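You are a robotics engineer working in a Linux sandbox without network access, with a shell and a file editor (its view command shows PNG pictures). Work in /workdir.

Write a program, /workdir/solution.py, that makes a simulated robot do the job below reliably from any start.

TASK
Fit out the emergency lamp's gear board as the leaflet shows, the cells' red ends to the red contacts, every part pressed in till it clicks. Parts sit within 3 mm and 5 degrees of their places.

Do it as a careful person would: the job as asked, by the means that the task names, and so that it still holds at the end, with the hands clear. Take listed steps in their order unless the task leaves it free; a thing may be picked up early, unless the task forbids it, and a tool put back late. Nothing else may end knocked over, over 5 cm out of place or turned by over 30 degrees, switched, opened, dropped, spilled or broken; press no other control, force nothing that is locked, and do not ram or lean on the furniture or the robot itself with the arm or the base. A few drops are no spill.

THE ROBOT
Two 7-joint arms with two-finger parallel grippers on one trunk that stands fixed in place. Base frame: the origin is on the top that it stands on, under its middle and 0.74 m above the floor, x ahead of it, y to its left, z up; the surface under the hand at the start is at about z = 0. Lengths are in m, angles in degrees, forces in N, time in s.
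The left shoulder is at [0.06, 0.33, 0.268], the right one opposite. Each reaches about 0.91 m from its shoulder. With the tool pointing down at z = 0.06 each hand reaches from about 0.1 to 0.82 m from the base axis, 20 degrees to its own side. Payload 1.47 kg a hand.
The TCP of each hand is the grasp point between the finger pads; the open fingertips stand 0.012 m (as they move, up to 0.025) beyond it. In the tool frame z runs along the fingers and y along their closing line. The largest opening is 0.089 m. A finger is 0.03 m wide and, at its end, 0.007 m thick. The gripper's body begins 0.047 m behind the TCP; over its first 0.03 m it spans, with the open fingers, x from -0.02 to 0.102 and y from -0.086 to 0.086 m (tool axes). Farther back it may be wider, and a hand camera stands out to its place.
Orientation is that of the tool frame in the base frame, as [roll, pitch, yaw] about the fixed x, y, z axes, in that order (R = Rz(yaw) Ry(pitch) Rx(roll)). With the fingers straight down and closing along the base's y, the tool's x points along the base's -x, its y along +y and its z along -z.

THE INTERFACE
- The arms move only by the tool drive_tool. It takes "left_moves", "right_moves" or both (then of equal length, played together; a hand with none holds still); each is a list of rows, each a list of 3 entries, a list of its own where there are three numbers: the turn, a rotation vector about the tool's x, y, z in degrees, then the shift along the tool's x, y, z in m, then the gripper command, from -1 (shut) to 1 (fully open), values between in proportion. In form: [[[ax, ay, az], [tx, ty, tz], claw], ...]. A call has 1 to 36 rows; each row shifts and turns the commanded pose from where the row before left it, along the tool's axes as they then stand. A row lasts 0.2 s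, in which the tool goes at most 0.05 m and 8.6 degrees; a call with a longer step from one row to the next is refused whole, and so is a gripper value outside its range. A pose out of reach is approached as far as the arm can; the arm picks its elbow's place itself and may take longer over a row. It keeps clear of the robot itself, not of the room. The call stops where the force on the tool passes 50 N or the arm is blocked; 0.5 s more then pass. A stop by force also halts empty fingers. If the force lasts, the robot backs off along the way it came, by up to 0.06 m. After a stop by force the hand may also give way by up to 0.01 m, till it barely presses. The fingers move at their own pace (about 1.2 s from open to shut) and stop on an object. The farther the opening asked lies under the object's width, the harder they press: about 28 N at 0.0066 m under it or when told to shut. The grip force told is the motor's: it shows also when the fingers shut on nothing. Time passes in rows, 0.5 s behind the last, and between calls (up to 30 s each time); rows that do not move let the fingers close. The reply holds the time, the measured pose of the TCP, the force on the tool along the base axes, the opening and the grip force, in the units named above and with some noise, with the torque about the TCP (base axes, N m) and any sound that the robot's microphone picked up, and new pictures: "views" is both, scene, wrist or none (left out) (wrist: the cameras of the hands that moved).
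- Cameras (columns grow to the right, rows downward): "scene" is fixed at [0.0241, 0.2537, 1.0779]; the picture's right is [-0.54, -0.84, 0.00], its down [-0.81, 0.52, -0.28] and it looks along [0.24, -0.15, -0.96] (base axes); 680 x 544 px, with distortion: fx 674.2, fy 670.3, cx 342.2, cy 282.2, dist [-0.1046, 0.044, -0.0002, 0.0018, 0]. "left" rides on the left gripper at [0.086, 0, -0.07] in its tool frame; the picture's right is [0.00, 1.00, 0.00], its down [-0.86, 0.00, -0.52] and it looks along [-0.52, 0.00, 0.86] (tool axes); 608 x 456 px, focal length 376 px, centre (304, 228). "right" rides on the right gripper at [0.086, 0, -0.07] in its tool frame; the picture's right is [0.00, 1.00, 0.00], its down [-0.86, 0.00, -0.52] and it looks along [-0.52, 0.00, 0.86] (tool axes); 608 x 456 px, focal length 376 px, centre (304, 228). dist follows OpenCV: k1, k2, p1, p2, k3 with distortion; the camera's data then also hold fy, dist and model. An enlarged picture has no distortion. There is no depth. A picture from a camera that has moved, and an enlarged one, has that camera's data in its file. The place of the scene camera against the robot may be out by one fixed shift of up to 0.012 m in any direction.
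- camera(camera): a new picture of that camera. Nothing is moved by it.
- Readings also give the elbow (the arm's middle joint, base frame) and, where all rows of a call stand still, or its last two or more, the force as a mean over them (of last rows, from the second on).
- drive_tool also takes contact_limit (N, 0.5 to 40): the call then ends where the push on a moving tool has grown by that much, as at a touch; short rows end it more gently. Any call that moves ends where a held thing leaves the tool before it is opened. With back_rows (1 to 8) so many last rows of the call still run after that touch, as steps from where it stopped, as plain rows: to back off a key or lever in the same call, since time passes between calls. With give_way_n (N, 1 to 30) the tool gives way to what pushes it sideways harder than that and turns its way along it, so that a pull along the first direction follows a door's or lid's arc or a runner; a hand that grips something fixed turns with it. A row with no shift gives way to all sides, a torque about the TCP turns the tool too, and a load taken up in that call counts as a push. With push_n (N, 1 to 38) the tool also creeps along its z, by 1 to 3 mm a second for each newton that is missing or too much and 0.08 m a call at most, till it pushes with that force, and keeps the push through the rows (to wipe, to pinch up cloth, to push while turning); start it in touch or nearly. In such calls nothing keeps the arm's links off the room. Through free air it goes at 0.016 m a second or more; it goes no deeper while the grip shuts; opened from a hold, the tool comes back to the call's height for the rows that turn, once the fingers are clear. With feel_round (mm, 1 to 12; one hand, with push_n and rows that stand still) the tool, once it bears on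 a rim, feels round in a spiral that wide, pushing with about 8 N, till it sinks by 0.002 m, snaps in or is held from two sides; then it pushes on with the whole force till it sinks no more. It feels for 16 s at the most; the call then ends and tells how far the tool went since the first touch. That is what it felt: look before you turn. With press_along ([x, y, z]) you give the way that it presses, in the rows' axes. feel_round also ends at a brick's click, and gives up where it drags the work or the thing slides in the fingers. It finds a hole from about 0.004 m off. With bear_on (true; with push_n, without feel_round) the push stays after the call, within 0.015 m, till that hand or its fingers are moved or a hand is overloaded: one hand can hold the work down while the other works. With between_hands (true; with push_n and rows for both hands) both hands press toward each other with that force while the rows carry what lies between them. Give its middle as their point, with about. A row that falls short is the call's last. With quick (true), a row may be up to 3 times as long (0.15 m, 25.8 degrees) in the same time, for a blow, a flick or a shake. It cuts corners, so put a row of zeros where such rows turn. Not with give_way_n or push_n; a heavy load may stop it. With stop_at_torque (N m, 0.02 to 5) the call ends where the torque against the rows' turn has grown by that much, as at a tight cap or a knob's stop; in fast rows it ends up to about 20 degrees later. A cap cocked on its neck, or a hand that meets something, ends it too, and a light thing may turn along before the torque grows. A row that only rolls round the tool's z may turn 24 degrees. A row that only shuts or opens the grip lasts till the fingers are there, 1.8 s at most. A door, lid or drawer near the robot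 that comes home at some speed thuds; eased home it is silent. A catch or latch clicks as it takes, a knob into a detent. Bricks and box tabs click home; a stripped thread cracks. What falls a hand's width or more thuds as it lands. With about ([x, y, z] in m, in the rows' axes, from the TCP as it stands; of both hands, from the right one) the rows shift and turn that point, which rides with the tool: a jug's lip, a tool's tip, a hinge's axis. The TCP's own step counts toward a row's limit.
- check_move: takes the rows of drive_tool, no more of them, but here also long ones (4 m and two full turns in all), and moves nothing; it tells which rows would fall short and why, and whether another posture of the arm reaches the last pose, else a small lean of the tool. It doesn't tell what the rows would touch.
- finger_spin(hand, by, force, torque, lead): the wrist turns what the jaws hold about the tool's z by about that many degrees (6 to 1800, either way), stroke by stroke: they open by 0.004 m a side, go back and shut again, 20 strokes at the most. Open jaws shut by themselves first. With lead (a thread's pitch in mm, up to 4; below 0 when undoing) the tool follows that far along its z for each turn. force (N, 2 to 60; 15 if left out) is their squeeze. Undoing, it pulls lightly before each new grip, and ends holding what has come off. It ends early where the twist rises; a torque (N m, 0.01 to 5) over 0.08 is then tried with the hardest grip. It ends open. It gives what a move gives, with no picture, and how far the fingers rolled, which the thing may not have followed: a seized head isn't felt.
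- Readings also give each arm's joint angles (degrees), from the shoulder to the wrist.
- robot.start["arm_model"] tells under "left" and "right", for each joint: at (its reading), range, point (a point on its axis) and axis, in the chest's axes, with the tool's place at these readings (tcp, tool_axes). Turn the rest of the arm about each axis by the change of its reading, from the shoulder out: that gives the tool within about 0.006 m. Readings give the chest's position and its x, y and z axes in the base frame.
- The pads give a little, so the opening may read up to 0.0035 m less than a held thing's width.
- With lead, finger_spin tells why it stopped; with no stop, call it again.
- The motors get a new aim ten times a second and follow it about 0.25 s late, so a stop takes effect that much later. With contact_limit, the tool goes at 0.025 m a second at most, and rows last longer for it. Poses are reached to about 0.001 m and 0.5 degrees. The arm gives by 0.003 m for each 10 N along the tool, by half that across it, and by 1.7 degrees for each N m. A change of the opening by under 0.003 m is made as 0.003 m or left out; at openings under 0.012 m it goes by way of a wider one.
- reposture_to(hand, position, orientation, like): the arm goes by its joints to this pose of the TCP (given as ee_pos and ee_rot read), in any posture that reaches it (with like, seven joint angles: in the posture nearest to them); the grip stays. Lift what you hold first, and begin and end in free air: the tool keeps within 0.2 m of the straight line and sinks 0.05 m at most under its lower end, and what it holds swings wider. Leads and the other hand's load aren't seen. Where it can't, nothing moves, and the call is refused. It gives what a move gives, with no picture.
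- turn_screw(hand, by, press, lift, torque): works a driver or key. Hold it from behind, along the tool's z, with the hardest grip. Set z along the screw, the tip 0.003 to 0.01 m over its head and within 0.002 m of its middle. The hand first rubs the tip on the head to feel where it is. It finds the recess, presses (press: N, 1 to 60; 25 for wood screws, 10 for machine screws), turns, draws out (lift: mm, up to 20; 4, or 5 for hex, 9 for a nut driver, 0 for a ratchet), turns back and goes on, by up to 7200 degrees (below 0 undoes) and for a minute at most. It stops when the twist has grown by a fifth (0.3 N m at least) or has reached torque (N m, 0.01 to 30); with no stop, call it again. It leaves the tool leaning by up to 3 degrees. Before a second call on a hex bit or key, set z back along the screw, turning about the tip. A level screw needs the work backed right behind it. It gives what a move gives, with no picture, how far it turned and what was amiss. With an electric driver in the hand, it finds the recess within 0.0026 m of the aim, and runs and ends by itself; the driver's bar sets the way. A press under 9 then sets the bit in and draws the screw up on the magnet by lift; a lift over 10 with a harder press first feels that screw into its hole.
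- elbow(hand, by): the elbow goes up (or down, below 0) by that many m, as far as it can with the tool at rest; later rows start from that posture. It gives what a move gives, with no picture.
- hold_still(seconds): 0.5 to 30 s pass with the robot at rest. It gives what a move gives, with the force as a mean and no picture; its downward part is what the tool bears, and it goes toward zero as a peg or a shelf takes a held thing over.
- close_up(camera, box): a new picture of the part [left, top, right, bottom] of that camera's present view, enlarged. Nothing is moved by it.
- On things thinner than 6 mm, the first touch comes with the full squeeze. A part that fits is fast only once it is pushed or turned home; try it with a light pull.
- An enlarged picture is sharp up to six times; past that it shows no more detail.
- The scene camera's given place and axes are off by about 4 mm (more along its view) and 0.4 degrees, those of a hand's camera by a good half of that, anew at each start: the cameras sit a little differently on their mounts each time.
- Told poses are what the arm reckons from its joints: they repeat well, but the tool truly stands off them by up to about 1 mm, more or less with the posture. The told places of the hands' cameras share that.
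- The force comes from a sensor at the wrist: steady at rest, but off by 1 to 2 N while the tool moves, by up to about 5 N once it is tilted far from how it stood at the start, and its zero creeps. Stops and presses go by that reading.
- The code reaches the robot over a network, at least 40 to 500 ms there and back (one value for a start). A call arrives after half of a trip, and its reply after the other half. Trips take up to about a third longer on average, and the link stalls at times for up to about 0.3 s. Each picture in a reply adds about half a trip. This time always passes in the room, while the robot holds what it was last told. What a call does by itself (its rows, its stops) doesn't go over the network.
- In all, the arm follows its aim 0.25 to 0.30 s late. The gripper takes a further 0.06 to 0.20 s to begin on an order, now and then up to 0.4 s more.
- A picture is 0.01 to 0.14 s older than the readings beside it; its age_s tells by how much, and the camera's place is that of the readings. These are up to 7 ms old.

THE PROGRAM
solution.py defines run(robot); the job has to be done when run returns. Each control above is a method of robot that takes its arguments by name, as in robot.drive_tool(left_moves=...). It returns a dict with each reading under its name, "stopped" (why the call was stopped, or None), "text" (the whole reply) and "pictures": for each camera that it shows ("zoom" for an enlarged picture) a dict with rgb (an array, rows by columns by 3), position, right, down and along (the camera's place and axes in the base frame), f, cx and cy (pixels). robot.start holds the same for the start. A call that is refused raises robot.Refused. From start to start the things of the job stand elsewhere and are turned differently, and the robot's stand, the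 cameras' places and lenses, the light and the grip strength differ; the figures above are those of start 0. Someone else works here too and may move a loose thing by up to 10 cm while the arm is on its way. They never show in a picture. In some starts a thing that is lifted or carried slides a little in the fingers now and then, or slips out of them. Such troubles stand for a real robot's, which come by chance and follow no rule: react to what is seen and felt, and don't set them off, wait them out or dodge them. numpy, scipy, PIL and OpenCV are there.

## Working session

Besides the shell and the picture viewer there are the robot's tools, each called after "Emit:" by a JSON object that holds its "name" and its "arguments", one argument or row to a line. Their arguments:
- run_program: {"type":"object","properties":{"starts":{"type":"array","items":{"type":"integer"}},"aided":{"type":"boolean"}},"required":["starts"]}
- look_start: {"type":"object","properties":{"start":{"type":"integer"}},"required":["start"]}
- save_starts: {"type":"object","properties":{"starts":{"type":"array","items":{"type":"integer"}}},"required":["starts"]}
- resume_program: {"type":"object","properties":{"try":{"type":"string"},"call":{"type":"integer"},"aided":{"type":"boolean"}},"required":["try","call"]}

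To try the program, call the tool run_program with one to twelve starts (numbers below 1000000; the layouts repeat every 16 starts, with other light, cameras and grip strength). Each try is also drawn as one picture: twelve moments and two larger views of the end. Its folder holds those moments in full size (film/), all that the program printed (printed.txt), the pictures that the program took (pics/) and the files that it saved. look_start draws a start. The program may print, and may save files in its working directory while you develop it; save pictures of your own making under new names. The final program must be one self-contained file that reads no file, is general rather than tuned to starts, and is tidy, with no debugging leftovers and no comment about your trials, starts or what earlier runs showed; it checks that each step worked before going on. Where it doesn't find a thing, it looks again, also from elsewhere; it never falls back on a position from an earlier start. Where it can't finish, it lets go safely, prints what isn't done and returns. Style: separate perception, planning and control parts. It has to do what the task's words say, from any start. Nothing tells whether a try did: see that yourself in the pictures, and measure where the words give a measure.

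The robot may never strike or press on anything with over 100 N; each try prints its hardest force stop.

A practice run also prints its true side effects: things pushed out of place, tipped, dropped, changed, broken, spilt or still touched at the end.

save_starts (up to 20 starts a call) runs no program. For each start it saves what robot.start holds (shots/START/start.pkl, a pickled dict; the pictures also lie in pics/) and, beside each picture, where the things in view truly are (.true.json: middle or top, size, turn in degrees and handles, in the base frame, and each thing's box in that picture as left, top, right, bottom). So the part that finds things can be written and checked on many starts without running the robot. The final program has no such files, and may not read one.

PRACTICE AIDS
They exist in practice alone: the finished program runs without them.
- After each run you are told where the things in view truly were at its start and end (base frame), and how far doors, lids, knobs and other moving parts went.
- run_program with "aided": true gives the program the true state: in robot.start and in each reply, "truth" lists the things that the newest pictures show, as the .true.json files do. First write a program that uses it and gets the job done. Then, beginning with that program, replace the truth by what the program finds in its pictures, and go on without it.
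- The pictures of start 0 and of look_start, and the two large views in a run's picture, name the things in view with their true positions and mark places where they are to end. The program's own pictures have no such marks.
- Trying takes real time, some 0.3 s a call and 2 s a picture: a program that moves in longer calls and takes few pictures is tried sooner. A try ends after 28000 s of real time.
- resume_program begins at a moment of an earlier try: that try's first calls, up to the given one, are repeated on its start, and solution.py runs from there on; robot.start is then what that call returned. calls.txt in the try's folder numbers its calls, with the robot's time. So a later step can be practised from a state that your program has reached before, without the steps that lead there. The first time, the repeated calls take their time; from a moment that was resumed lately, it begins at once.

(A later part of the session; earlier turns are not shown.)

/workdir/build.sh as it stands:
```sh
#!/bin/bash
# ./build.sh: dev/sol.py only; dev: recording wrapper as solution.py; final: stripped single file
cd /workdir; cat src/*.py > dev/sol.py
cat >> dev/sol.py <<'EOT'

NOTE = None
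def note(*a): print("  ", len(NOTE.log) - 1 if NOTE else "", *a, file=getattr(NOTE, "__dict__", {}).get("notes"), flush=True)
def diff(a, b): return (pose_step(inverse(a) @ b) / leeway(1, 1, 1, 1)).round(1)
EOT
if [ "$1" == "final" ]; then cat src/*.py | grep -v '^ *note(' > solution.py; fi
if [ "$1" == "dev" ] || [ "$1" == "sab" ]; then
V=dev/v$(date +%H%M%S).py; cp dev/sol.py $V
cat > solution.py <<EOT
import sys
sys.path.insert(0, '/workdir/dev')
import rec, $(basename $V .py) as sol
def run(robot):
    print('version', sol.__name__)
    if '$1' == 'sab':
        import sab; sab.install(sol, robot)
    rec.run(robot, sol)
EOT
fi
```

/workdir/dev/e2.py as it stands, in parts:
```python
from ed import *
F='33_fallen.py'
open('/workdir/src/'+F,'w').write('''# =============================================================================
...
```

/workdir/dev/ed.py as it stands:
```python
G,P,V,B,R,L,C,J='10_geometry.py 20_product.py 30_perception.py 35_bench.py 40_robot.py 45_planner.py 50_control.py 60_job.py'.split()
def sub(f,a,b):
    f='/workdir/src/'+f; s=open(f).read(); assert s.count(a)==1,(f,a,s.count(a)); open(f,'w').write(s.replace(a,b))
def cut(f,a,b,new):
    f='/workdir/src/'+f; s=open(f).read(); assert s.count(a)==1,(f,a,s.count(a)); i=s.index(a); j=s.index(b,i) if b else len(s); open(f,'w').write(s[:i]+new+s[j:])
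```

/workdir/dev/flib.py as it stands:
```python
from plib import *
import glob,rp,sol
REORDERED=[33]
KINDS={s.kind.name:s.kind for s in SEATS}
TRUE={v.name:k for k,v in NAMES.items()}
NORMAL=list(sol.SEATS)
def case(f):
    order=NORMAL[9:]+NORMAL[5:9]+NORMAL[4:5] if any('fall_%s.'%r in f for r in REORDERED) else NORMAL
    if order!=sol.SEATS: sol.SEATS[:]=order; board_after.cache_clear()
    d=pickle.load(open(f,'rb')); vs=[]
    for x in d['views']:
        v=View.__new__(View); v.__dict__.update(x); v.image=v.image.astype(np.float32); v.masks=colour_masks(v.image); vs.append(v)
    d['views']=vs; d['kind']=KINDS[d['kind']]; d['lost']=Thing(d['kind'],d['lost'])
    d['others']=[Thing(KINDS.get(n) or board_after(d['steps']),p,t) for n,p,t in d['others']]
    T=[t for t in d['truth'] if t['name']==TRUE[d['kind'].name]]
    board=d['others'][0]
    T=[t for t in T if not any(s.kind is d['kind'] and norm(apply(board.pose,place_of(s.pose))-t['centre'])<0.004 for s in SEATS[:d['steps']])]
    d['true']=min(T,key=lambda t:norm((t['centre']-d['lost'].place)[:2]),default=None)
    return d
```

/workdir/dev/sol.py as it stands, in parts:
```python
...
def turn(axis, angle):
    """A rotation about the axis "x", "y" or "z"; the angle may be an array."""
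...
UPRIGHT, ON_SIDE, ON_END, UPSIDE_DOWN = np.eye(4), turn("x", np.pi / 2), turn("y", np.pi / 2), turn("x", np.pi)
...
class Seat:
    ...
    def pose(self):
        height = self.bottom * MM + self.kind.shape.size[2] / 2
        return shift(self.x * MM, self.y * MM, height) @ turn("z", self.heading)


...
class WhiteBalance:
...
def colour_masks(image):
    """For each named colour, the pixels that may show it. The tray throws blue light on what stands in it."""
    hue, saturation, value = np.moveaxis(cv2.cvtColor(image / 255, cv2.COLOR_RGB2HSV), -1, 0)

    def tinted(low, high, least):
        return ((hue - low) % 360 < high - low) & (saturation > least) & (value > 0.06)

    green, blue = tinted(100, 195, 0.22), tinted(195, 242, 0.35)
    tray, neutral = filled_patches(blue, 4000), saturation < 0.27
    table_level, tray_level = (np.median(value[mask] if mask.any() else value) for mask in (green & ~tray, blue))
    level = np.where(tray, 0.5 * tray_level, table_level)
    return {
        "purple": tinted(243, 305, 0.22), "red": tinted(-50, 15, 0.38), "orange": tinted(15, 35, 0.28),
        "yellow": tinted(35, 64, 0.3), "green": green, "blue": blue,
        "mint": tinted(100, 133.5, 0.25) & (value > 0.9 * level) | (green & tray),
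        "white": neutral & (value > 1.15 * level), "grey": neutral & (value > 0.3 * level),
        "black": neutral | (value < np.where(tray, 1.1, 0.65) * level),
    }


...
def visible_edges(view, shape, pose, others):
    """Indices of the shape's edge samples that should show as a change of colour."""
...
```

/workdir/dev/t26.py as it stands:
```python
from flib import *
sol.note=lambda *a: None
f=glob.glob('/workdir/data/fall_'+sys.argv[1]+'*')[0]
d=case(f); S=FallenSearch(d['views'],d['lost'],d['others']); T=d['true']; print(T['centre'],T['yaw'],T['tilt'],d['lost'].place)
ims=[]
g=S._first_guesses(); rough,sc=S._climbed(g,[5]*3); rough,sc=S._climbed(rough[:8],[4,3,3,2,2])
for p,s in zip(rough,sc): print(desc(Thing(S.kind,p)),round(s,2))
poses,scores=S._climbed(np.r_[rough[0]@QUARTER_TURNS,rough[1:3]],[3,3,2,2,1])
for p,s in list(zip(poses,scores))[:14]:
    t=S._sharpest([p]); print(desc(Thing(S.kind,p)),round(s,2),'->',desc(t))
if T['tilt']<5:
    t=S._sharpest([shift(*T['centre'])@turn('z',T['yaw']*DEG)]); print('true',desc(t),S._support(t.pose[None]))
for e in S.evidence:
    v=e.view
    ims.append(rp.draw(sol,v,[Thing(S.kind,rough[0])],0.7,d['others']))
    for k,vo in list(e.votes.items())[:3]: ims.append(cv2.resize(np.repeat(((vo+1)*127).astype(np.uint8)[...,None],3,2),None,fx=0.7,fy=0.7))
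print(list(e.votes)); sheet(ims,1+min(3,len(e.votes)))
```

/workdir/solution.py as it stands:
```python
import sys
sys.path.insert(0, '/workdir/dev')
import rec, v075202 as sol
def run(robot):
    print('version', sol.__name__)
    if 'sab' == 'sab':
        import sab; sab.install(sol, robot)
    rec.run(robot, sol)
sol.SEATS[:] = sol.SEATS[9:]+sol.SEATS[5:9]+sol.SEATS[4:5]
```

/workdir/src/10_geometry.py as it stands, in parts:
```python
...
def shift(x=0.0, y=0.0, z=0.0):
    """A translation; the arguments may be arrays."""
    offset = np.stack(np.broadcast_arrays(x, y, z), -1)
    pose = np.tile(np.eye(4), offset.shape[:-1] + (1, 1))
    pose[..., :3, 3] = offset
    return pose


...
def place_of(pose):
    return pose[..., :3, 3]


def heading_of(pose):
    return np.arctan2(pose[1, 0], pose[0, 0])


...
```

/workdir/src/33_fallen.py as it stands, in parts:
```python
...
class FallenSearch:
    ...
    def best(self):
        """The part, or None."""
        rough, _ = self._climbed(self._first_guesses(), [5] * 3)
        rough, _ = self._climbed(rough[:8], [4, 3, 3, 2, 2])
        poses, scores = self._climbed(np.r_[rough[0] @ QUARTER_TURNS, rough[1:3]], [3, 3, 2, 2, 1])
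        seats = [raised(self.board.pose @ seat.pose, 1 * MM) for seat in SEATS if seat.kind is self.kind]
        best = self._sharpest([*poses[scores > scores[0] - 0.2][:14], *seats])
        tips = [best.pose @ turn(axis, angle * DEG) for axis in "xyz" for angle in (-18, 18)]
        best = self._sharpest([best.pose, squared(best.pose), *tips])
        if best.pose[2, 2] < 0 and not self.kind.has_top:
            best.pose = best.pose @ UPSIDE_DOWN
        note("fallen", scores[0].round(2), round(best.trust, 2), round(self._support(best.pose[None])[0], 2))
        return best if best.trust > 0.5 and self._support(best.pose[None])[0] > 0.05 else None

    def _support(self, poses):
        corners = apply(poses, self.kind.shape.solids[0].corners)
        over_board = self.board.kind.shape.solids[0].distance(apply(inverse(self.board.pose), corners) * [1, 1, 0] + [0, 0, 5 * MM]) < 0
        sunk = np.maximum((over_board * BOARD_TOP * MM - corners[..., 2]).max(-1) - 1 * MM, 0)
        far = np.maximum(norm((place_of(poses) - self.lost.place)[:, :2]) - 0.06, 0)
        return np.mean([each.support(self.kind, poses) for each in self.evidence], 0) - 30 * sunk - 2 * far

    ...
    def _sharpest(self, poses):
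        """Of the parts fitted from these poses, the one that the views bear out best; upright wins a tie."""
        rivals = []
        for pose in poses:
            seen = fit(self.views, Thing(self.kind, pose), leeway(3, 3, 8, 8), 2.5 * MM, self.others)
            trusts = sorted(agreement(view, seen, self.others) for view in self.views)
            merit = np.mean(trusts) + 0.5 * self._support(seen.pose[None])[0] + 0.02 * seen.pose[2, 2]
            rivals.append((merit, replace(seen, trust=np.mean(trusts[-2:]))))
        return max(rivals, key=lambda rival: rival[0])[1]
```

View /workdir/pics/a.png

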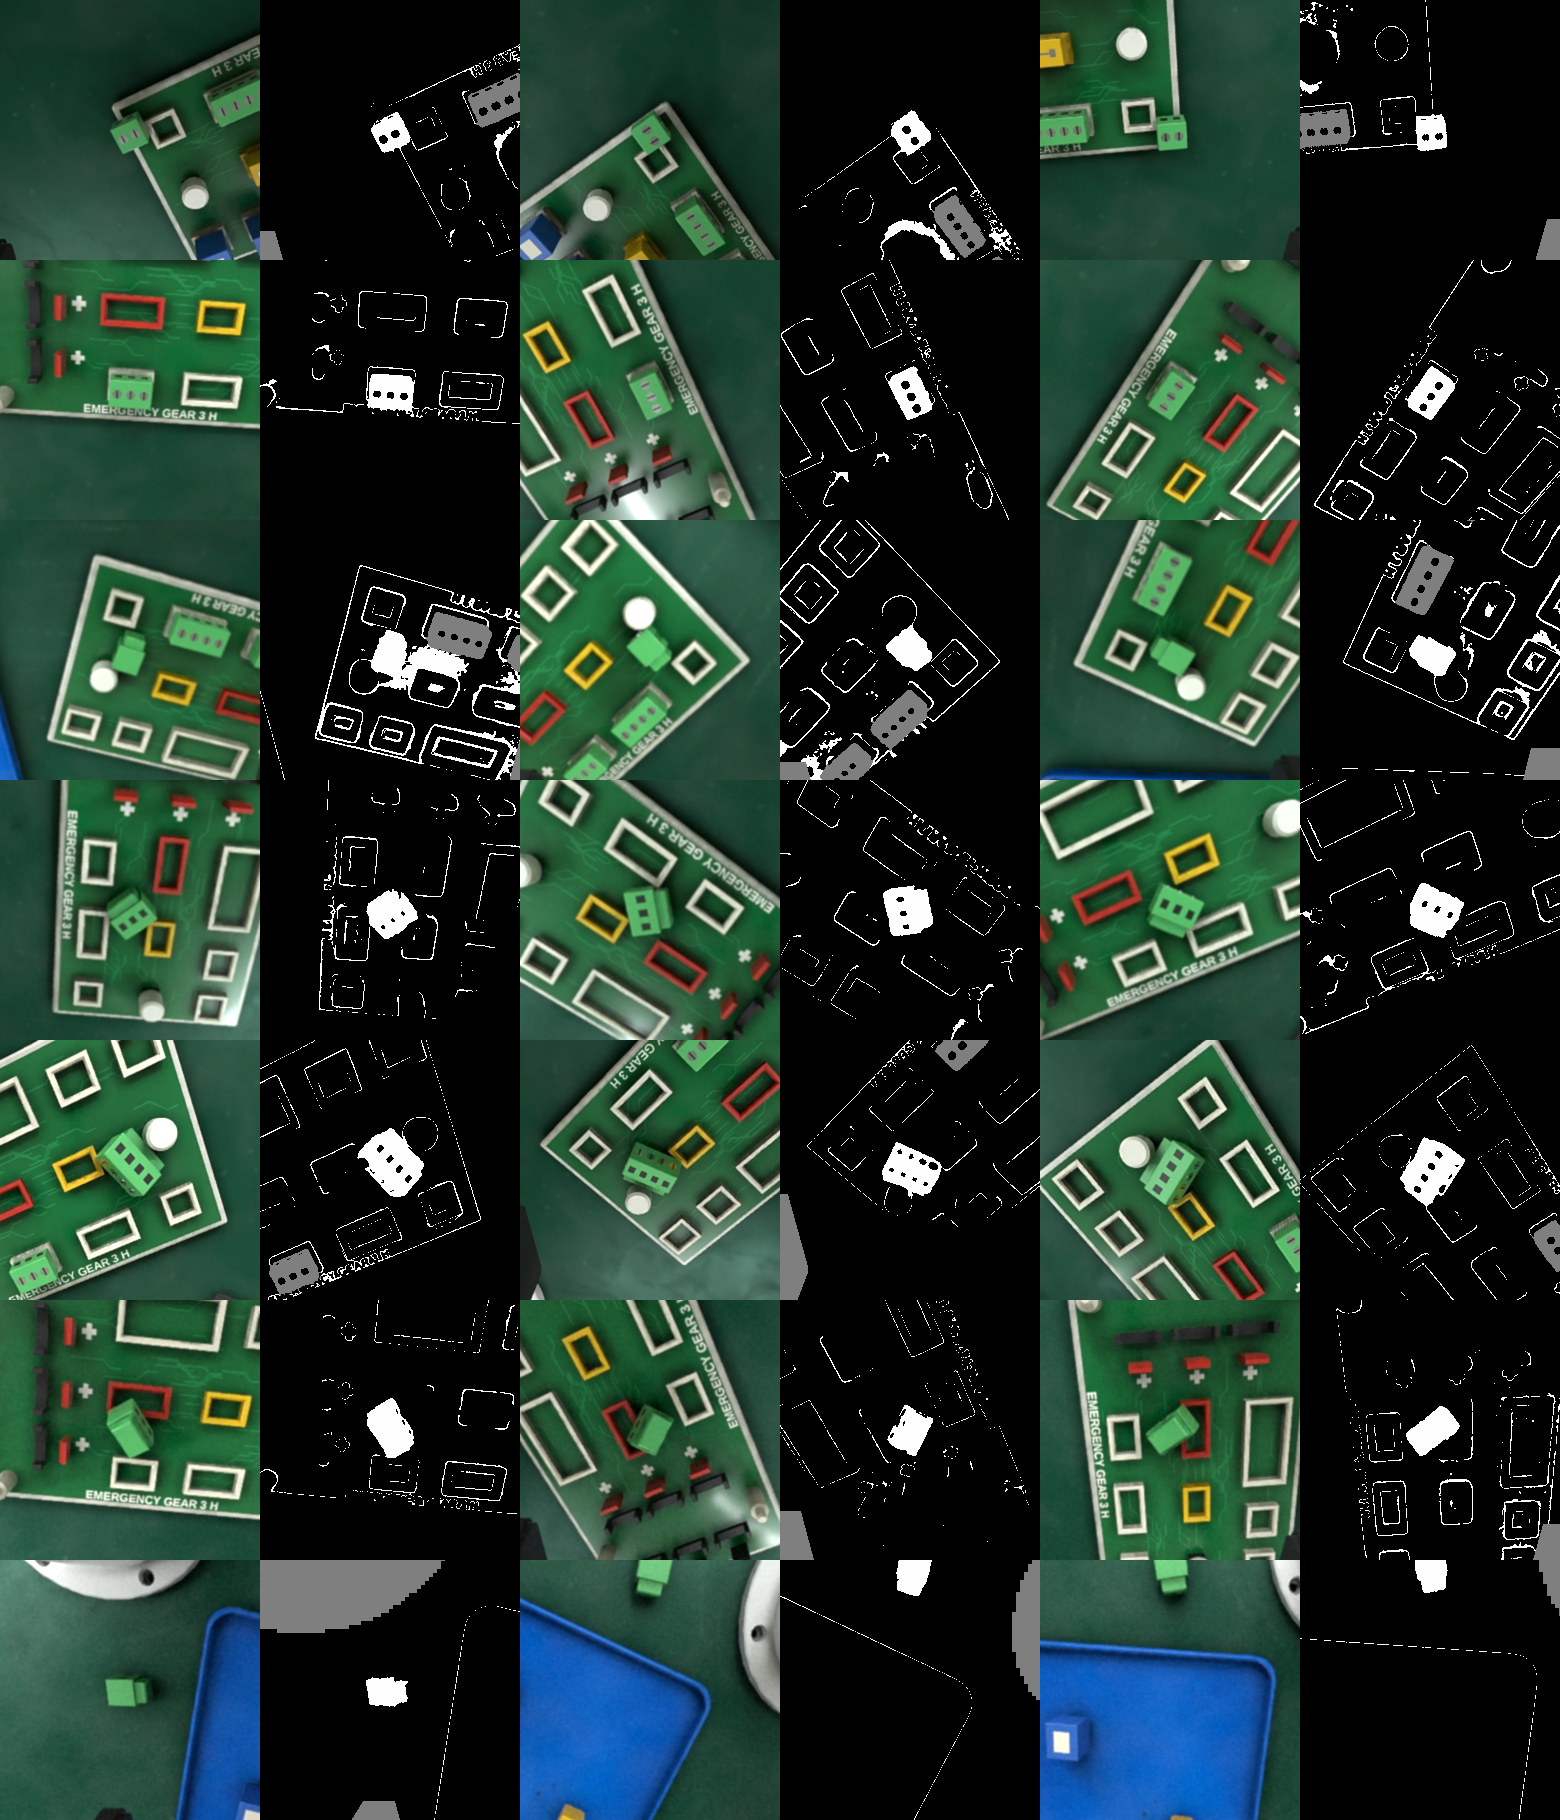

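```bash
cd /workdir/dev && cat > _e.py <<'EOF'
from ed import *
sub(V,'''    return {
        "purple"''','''    mint = tinted(100, 133.5, 0.25) & (value > 0.9 * level) | tinted(100, 140, 0.35) & (value > 2 * level)
    return {
        "purple"''')
sub(V,'"mint": tinted(100, 133.5, 0.25) & (value > 0.9 * level) | (green & tray)','"mint": ndimage.binary_opening(mint, np.ones((3, 3))) | (green & tray)')
sub('33_fallen.py','''            merit = np.mean(trusts) + 0.5 * self._support(seen.pose[None])[0] + 0.02 * seen.pose[2, 2]
''','''            edges = sum(len(visible_edges(view, self.kind.shape, seen.pose, self.others)) for view in self.views)
            merit = np.mean(trusts) + 0.5 * self._support(seen.pose[None])[0] + 0.3 * np.log1p(edges) + 0.02 * seen.pose[2, 2]
''')
EOF
python _e.py; cd ..; ./build.sh; cd dev; time python t28.py 2 3
```

```text
26.0_0050 cell -0.44 0.23 -0.51 true (([424.,   0.,   9.]), -77.0, 0) lost [235. 222.  24.] got None BAD
26.13_0109 cell -0.09 0.52 -0.22 true (([488., 112.,   9.]), 109.0, 105) lost [314.   6.  71.] got None BAD
32.29_0035 cell -0.09 0.04 -0.25 true (([517., 421.,   9.]), 124.0, 82) lost [368. 342.  80.] got None BAD
33.33_0050 button c 0.97 1.0 0.89 true (([157., 180.,  18.]), -126.0, 0) lost [157. 173.  72.] got (([-0.4, -1.1,  1.3]), -168, 15) BAD
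33.33_0241 medium t -0.08 0.11 -0.18 true (([203., 102.,  23.]), -95.0, 0) lost [ 228. -297.   15.] got None BAD
33.39_0424 relay -0.03 0.68 -0.05 true (([ 368., -462.,   14.]), 135.0, 90) lost [ 413. -301.   83.] got None BAD
33.40_0131 wide ter 0.51 0.68 0.39 true (([ 244., -261.,   12.]), -29.0, 90) lost [ 201. -165.   79.] got (([-1.9,  2.4,  4.7]), 49, 88) BAD
33.40_0214 narrow t 0.89 1.0 0.88 true (([235., -36.,  19.]), 52.0, 90) lost [209. -41.  62.] got (([-0.2, -0.9,  0.8]), 154, 98) BAD
33.40_0981 relay 0.07 0.6 -0.2 true (([273., -43.,  21.]), 74.0, 90) lost [ 366. -259.   18.] got None BAD
33.41_0288 narrow t 0.46 0.96 0.38 true (([ 168., -369.,    8.]), -121.0, 90) lost [ 204. -280.   79.] got (([-0.5, -1. , -0.2]), -82, 83) BAD
33.41_0433 narrow t -0.1 0.12 -0.5 true (([ 168., -369.,    8.]), -121.0, 90) lost [314.  38.  15.] got None BAD
33.41_0513 narrow t 0.01 0.45 -0.19 true (([ 168., -369.,    8.]), -121.0, 90) lost [149.  73.   0.] got None BAD
33.41_0695 narrow t -0.1 0.44 -0.18 true (([ 168., -369.,    8.]), -121.0, 90) lost [305. 151.  15.] got None BAD
33.41_0815 narrow t -0.15 0.08 -0.6 true (([ 168., -369.,    8.]), -121.0, 90) lost [316.  49.  15.] got None BAD
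33.50_0594 relay 0.02 1.0 0.0 true (([399.,  23.,  15.]), -30.0, 0) lost [405.  34.  27.] got None BAD
33.59_0069 button c 0.8 1.0 0.47 true (([136.,  87.,   7.]), 22.0, 180) lost [195.  47.  80.] got (([-0.5, -0.3,  1.4]), -96, 2) BAD
33.59_0137 button c 0.88 1.0 0.58 true (([ 350., -118.,    7.]), -149.0, 180) lost [ 350. -125.   18.] got (([-0.4, -0.5,  1.9]), 141, 2) BAD
33.59_0206 button c 0.9 1.0 0.59 true (([300.,  75.,   7.]), -161.0, 180) lost [300.  75.   9.] got (([ 0.3, -0.2,  2.1]), 161, 3) BAD
33.59_0357 button c 0.9 0.99 0.69 true (([300.,  75.,   7.]), -128.0, 180) lost [299.  75.   9.] got (([-1. , -0.7,  2.7]), -130, 10) BAD
33.59_0436 button c 0.94 1.0 0.63 true (([324.,   0.,   7.]), -179.0, 180) lost [324.  -0.   8.] got (([-0.2, -0.3,  2. ]), -152, 2) BAD
33.59_0671 button c 0.89 1.0 0.62 true (([299., -24.,   7.]), -62.0, 180) lost [299. -25.  54.] got (([ 0.2, -0.5,  2. ]), 154, 2) BAD
33.59_0731 button c 0.9 1.0 0.6 true (([300.,  50.,   7.]), -122.0, 180) lost [300.  50.   9.] got (([-0.4, -0.2,  2. ]), -175, 2) BAD
33.59_0929 button c 0.91 1.0 0.61 true (([300., -24.,   7.]), -46.0, 180) lost [300. -24.   9.] got (([-0.5,  0.4,  2.1]), -120, 1) BAD
33.76_0095 button c 0.93 1.0 0.71 true (([274.,  98.,   9.]), -100.0, 160) lost [252.  40.  72.] got (([ 0.6, -1. ,  1.4]), -20, 19) BAD
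33.76_0164 button c 0.91 1.0 0.71 true (([ 377., -176.,    7.]), -91.0, 180) lost [ 375. -175.    8.] got (([0.4, 0.1, 1.6]), 155, 3) BAD
33.76_0267 button c 0.9 1.0 0.59 true (([400., -50.,   7.]), -59.0, 180) lost [401. -50.   8.] got (([0.2, 0.1, 2.3]), 150, 3) BAD
33.76_0320 button c 0.93 1.0 0.65 true (([350., -49.,   7.]), -86.0, 180) lost [350. -49.   9.] got (([-0.3, -0.3,  2.1]), 173, 3) BAD
33.76_0374 button c 0.93 0.99 0.58 true (([400., -50.,   7.]), -68.0, 180) lost [401. -51.   9.] got (([0.1, 0. , 1.5]), 54, 1) BAD
33.76_0431 button c 0.91 1.0 0.6 true (([350., -50.,   7.]), -83.0, 180) lost [350. -50.   9.] got (([ 0. , -0.2,  2. ]), 67, 3) BAD
33.76_0489 button c 0.92 0.99 0.65 true (([399., -49.,   7.]), -57.0, 180) lost [399. -49.   9.] got (([-0.4,  0.2,  1.9]), 148, 6) BAD
30 bad of 144 mean time 3.4
real	4m23.509s
user	8m27.637s
sys	0m4.598s
```

```bash
cd /workdir/dev && python t26.py 33.59_0137
```

```text
[0.35, -0.118, 0.007] -149.0 180 [ 0.3497 -0.1247  0.0184]
button cap     [ 349.  -118.9   10.1] yaw -34.2 tilt 51.7 trust 0.00 0.87
button cap     [ 349.8 -118.5    9.8] yaw 114.5 tilt 60.4 trust 0.00 0.84
button cap     [ 349.6 -118.5    9.9] yaw -44.4 tilt 65.5 trust 0.00 0.83
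button cap     [ 349.3 -118.1   11.4] yaw -154.9 tilt 62.9 trust 0.00 0.82
button cap     [ 349.3 -117.9   11.1] yaw -96.6 tilt 51.5 trust 0.00 0.82
button cap     [ 349.4 -118.1   11.1] yaw 134.9 tilt 59.7 trust 0.00 0.81
button cap     [ 349.2 -118.2   12.9] yaw -99.7 tilt 51.9 trust 0.00 0.8
button cap     [ 349.5 -118.2   11.2] yaw -76.8 tilt 39.6 trust 0.00 0.75
button cap     [ 349.7 -118.2   10. ] yaw -145.8 tilt 55.8 trust 0.00 0.88 -> button cap     [ 349.8 -118.2    8.5] yaw -148.3 tilt 61.3 trust 0.69
button cap     [ 349.1 -118.7    9.9] yaw -32.5 tilt 51.4 trust 0.00 0.88 -> button cap     [ 349.5 -118.3    8.9] yaw -31.3 tilt 57.2 trust 0.70
button cap     [ 350.3 -117.1    9.3] yaw 145.0 tilt 32.0 trust 0.00 0.85 -> button cap     [ 349.2 -119.1    9.8] yaw 141.7 tilt 15.7 trust 0.91
button cap     [ 349.9 -118.5    9.8] yaw 115.9 tilt 60.4 trust 0.00 0.84 -> button cap     [ 349.8 -118.6    8.2] yaw 113.3 tilt 62.6 trust 0.75
button cap     [ 349.6 -118.6   10. ] yaw -44.7 tilt 65.3 trust 0.00 0.83 -> button cap     [ 349.7 -119.2    7.6] yaw -45.8 tilt 77.1 trust 0.71
button cap     [ 349.2 -119.    10.8] yaw 124.8 tilt 49.2 trust 0.00 0.82 -> button cap     [ 349.6 -118.9    9.9] yaw 122.5 tilt 57.7 trust 0.67
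button cap     [ 349.8 -118.5    9.3] yaw 42.2 tilt 70.4 trust 0.00 0.79 -> button cap     [ 350.4 -119.2    7.7] yaw 43.0 tilt 71.2 trust 0.71
button cap     [ 349.3 -119.1    8.7] yaw -103.8 tilt 77.4 trust 0.00 0.79 -> button cap     [ 349.3 -118.6    9.3] yaw -110.8 tilt 83.7 trust 0.75
button cap     [ 349.6 -119.    10.5] yaw -88.4 tilt 51.0 trust 0.00 0.79 -> button cap     [ 349.5 -118.2    7.7] yaw -80.8 tilt 37.4 trust 0.76
button cap     [ 349.6 -119.5   10. ] yaw 0.8 tilt 75.6 trust 0.00 0.79 -> button cap     [ 349.5 -118.7    8.8] yaw -10.9 tilt 82.7 trust 0.64
button cap     [ 349.6 -119.1    9.8] yaw 72.5 tilt 48.4 trust 0.00 0.78 -> button cap     [ 350.8 -118.2    6.5] yaw 70.9 tilt 48.6 trust 0.81
button cap     [ 349.8 -119.2   10.4] yaw 67.3 tilt 74.0 trust 0.00 0.75 -> button cap     [ 350.4 -118.8    7.9] yaw 64.0 tilt 74.1 trust 0.71
button cap     [ 350.  -118.6    9.8] yaw -138.6 tilt 74.7 trust 0.00 0.75 -> button cap     [ 349.1 -118.5    9.5] yaw -131.7 tilt 82.5 trust 0.71
button cap     [ 349.5 -119.9   10.8] yaw 158.1 tilt 59.2 trust 0.00 0.74 -> button cap     [ 349.7 -119.5    8. ] yaw 152.8 tilt 71.7 trust 0.78
[np.str_('black'), np.str_('white')]
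```

View /workdir/pics/a.png

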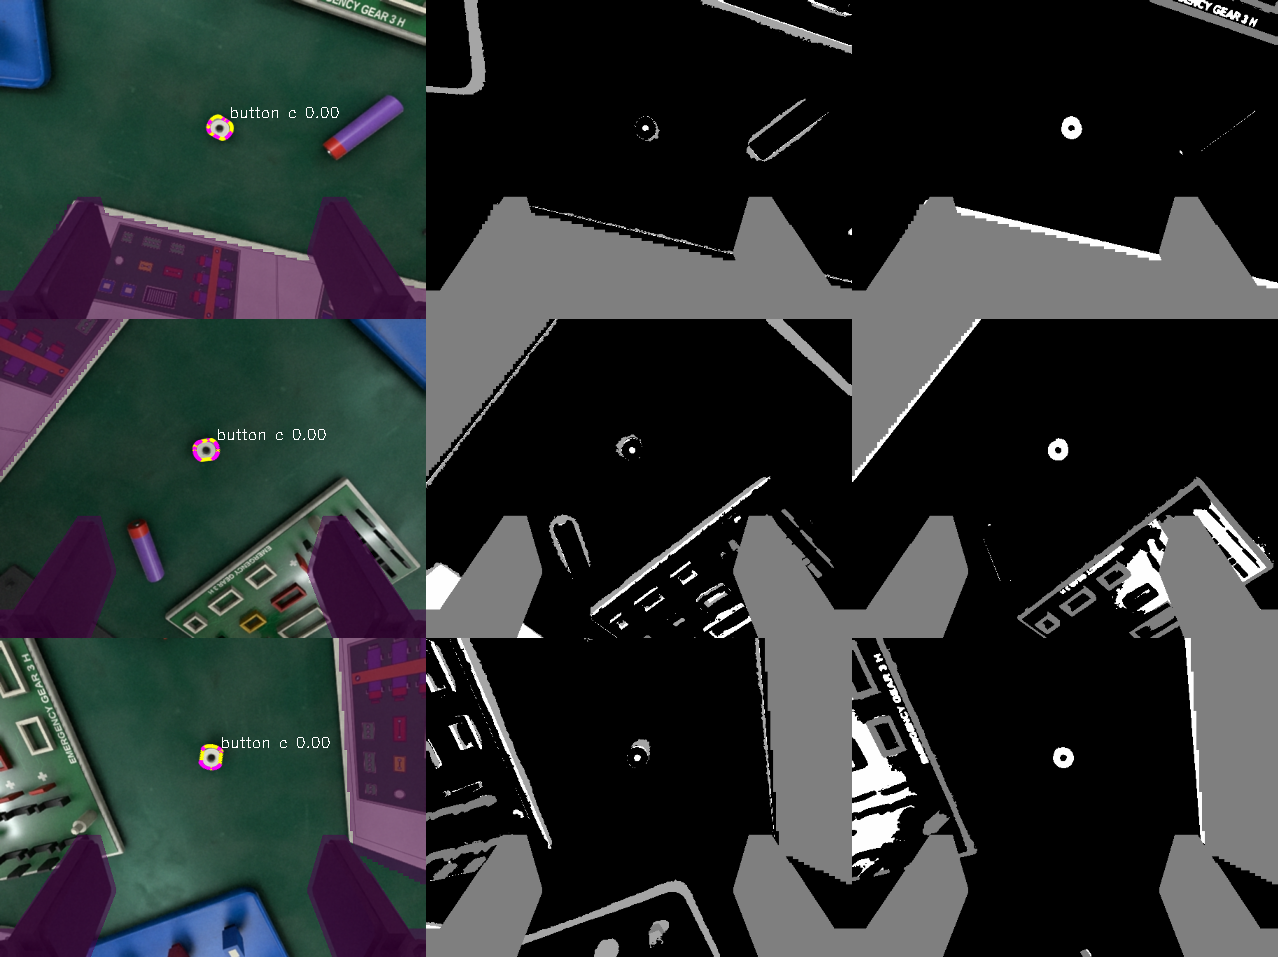

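```bash
cd /workdir/dev && cat > _e.py <<'EOF'
from ed import *
F='33_fallen.py'
sub(F,'''            edges = sum(len(visible_edges(view, self.kind.shape, seen.pose, self.others)) for view in self.views)
            merit = np.mean(trusts) + 0.5 * self._support(seen.pose[None])[0] + 0.3 * np.log1p(edges) + 0.02 * seen.pose[2, 2]
''','''            shown = np.concatenate([visible_edges(view, shape, seen.pose, self.others) for view in self.views])
            telling = min(shape.edge_print_normals[shown].any(1).sum() / 40, 1)
            merit = np.mean(trusts) + 0.5 * self._support(seen.pose[None])[0] + 0.13 * telling + 0.02 * seen.pose[2, 2]
''')
sub(F,'''the one that the views bear out best; upright wins a tie."""
        rivals = []
''','''the one that the views bear out best.

        A pose that shows prints tells more than a blank one, and upright wins a tie.
        """
        shape, rivals = self.kind.shape, []
''')
sub(F,'''        if best.pose[2, 2] < 0 and not self.kind.has_top:
''','''        if self.kind.has_top:
            best = self._sharpest([best.pose, best.pose @ UPSIDE_DOWN, best.pose @ turn("y", np.pi)])
        elif best.pose[2, 2] < 0:
''')
EOF
python _e.py; cd ..; ./build.sh; cd dev; time python t28.py 2 3
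```

```text
26.0_0050 cell -0.44 0.25 -0.51 true (([424.,   0.,   9.]), -77.0, 0) lost [235. 222.  24.] got None BAD
26.13_0109 cell -0.09 0.61 -0.13 true (([488., 112.,   9.]), 109.0, 105) lost [314.   6.  71.] got None BAD
32.29_0035 cell -0.09 0.18 -0.13 true (([517., 421.,   9.]), 124.0, 82) lost [368. 342.  80.] got None BAD
33.33_0241 medium t -0.08 0.17 -0.13 true (([203., 102.,  23.]), -95.0, 0) lost [ 228. -297.   15.] got None BAD
33.39_0424 relay -0.03 0.67 -0.05 true (([ 368., -462.,   14.]), 135.0, 90) lost [ 413. -301.   83.] got None BAD
33.40_0981 relay 0.07 0.83 -0.14 true (([273., -43.,  21.]), 74.0, 90) lost [ 366. -259.   18.] got None BAD
33.41_0288 narrow t 0.46 0.97 0.37 true (([ 168., -369.,    8.]), -121.0, 90) lost [ 204. -280.   79.] got (([-1.2, -0.9,  0.8]), -120, 81) BAD
33.41_0433 narrow t -0.1 0.0 -0.1 true (([ 168., -369.,    8.]), -121.0, 90) lost [314.  38.  15.] got None BAD
33.41_0513 narrow t 0.01 0.68 -0.08 true (([ 168., -369.,    8.]), -121.0, 90) lost [149.  73.   0.] got None BAD
33.41_0695 narrow t -0.1 0.47 -0.17 true (([ 168., -369.,    8.]), -121.0, 90) lost [305. 151.  15.] got None BAD
33.41_0815 narrow t -0.15 0.58 -0.23 true (([ 168., -369.,    8.]), -121.0, 90) lost [316.  49.  15.] got None BAD
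33.50_0202 medium t 0.62 0.74 0.57 true (([370.,  -8.,   8.]), -121.0, 90) lost [370.  -8.  10.] got (([-0.8, -0.6,  2.7]), -125, 86) BAD
33.50_0594 relay 0.02 1.0 0.01 true (([399.,  23.,  15.]), -30.0, 0) lost [405.  34.  27.] got None BAD
33.59_0731 button c 0.9 0.72 0.69 true (([300.,  50.,   7.]), -122.0, 180) lost [300.  50.   9.] got (([-0.7, -0.2,  0.9]), 92, 90) BAD
14 bad of 144 mean time 4.2
real	5m31.381s
user	9m56.930s
sys	0m5.094s
```

```bash
cd /workdir/dev && cat > _e.py <<'EOF'
from ed import *
F='33_fallen.py'
sub(F,'''        best = self._sharpest([*poses[scores > scores[0] - 0.2][:14], *seats])
''','''        standing = shift(*place_of(poses[0])) @ turn("z", heading_of(poses[0]))
        best = self._sharpest([*poses[scores > scores[0] - 0.2][:14], standing, *seats])
''')
EOF
python _e.py; cd ..; ./build.sh; cd dev; python t28.py 33.59 33.50_0202; cat t25.py; sed -n 1,147p ../src/40_robot.py | sed -n 1,60p; grep -n "def squared" -A8 ../src/10_geometry.py
```

```text
33.50_0202 medium t 0.62 0.74 0.57 true (([370.,  -8.,   8.]), -121.0, 90) lost [370.  -8.  10.] got (([-0.8, -0.6,  2.7]), -125, 86) BAD
1 bad of 10 mean time 3.3
from plib import *
class R:
    def __init__(s,n): s.start=pickle.load(open(f'/workdir/shots/{n}/start.pkl','rb'))
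C=pickle.load(open('/workdir/data/case27.pkl','rb'))
job=Job(R(27)); P=job.planner; b=job.bench
b.steps_done=9; b.bare=C['bare']; b.leaflet=Solid(C['leaflet']); b.board=Thing(board_after(9),C['board'],1)
for a in job.arms: a.joints=P.parked[a]; a.pose=a.chain.tool(a.joints)
b.walls=np.array([0.725,float(sys.argv[1])])
rng=np.random.default_rng(0)
for ang in map(int,sys.argv[2].split(',')):
  line=f'{ang:4d} '
  for r in (80,90,100,110,120,135,150,170):
    p=np.array([0.06,0.33])+r*MM*np.array([np.cos(ang*DEG),np.sin(ang*DEG)])
    cap=Thing(BUTTON_CAP,shift(*p,0.007)@turn('z',rng.uniform(0,6)),1); b.loose=[cap]; t0=time.time()
    tr=TransferSearch(P,SEATS[9]).best([cap],True)
    if tr:
        sid=abs(place_of(tr.entry)[2]-place_of(tr.grasp.pose)[2])<1e-3
        line+=f'| {r} {tr.arm.side[0]}{"S" if sid else " "}{tr.opening/MM:2.0f} {tr.grasp.lean/DEG:3.0f} c{tr.cost:4.1f} {time.time()-t0:2.0f}s'
    else: line+=f'| {r}  -- none --    {time.time()-t0:2.0f}s'
  print(line,flush=True)
# =============================================================================
# Planning: the arms, the room, and the ways through it
# =============================================================================

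SIDES = ("left", "right")
POINTING_DOWN = turn("x", np.pi)
UPPER_ARM = np.array([0.0525, 0.0, 0.293])
FOREARM = np.array([-0.0775, 0.0, 0.3425])
WRIST = np.array([-0.076, 0.0, 0.2473])

# Capsules round the right arm's links as (link, one end, other end, radius); link 7 is the tool.
LINK_CAPSULES = [
    (0, (0, 0, -0.268), (0, 0, -0.06), 0.048),
    (0, (0.014, 0, -0.22), (0.014, 0, -0.22), 0.054),
    (0, (0.014, 0, -0.187), (0.014, 0, -0.187), 0.060),
    (0, (0.008, 0, -0.14), (0.008, 0, -0.14), 0.052),
    (1, (0, -0.008, 0), (0, 0.03, 0), 0.058),
    (2, (0, 0.075, 0), (0, 0.075, 0.09), 0.048),
    (2, (0, 0.06, 0.11), (0, 0, 0.16), 0.046),
    (3, (0, 0, 0.19), (0.0525, 0, 0.293), 0.048),
    (4, (0, -0.07, 0), (-0.0775, -0.06, 0.07), 0.047),
    (4, (-0.0775, -0.03, 0.08), (-0.0775, 0, 0.16), 0.044),
    (5, (0, -0.01, -0.15), (0, -0.07, -0.09), 0.040),
    (5, (0, -0.07, -0.05), (0, -0.06, 0), 0.040),
    (6, (0, -0.02, 0), (-0.076, 0, 0), 0.042),
    (6, (-0.076, 0, -0.02), (-0.076, 0, 0.08), 0.044),
    (7, (0, -0.012, -0.115), (0, 0.012, -0.115), 0.042),
    (7, (0, -0.025, -0.075), (0, 0.025, -0.075), 0.028),
    (7, (0.045, 0, -0.10), (0.086, 0, -0.075), 0.021),
]
TRUNK_CAPSULES = [
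    ((0, 0, 0.0), (0, 0, 0.035), 0.054),
    ((0.048, 0.015, 0.068), (-0.11, 0.015, 0.068), 0.020),
    ((0.048, -0.015, 0.068), (-0.11, -0.015, 0.068), 0.020),
    ((0, 0, 0.08), (-0.20, 0, 0.80), 0.028),
]
TRUNK_BALLS = np.vstack([capsule_balls(*capsule) for capsule in TRUNK_CAPSULES])
HAND_BALLS = np.vstack([capsule_balls(*capsule) for link, *capsule in LINK_CAPSULES if link == 7])
FOOT_COLLAR = turned(14, 0, [(36, 131), (85, 131)], facets=48)  # the widest part of an arm's foot
FINGER_WIDTH = 31 * MM


def tip_reach(opening):
    """How far the fingertips stand beyond the TCP; they swing forward as they shut."""
    return np.sqrt(0.055 ** 2 - (opening / 2 - 0.009) ** 2) - 0.030


def finger_solids(opening):
    """The fingers in the tool frame: plate, backing, knuckle and link of each."""
    tip, inner = tip_reach(opening) / MM, opening / 2 / MM
    return [block(0, side * (inner + (near + far) / 2), width, far - near, tip - top, tip - bottom)
            for side in (-1, 1)
            for width, near, far, bottom, top in ((31, 0, 7, 0, 38), (17, 7, 13, 8, 38), (29, 2, 19, 38, 70),
                                                  (18, 19, 48, 48, 85))]


def finger_balls(opening):
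    tip, inner = tip_reach(opening), opening / 2
    return np.array([[0, side * (inner + out), tip - up, radius] for side in (-1, 1)
                     for out, up, radius in ((0.003, 0.014, 0.016), (0.008, 0.038, 0.017), (0.020, 0.068, 0.023))])
86:def squared(pose):
87-    """The pose, tipped by the least angle that makes one of its axes plumb."""
88-    axis = np.abs(pose[2, :3]).argmax()
89-    tip, _ = Rotation.align_vectors([0, 0, 1], pose[:3, axis] * np.sign(pose[2, axis]))
90-    return make_pose(tip * Rotation.from_matrix(pose[:3, :3]), place_of(pose))
91-
92-
93-def gap_between(first, second):
94-    """Distance and angle between two poses."""
```

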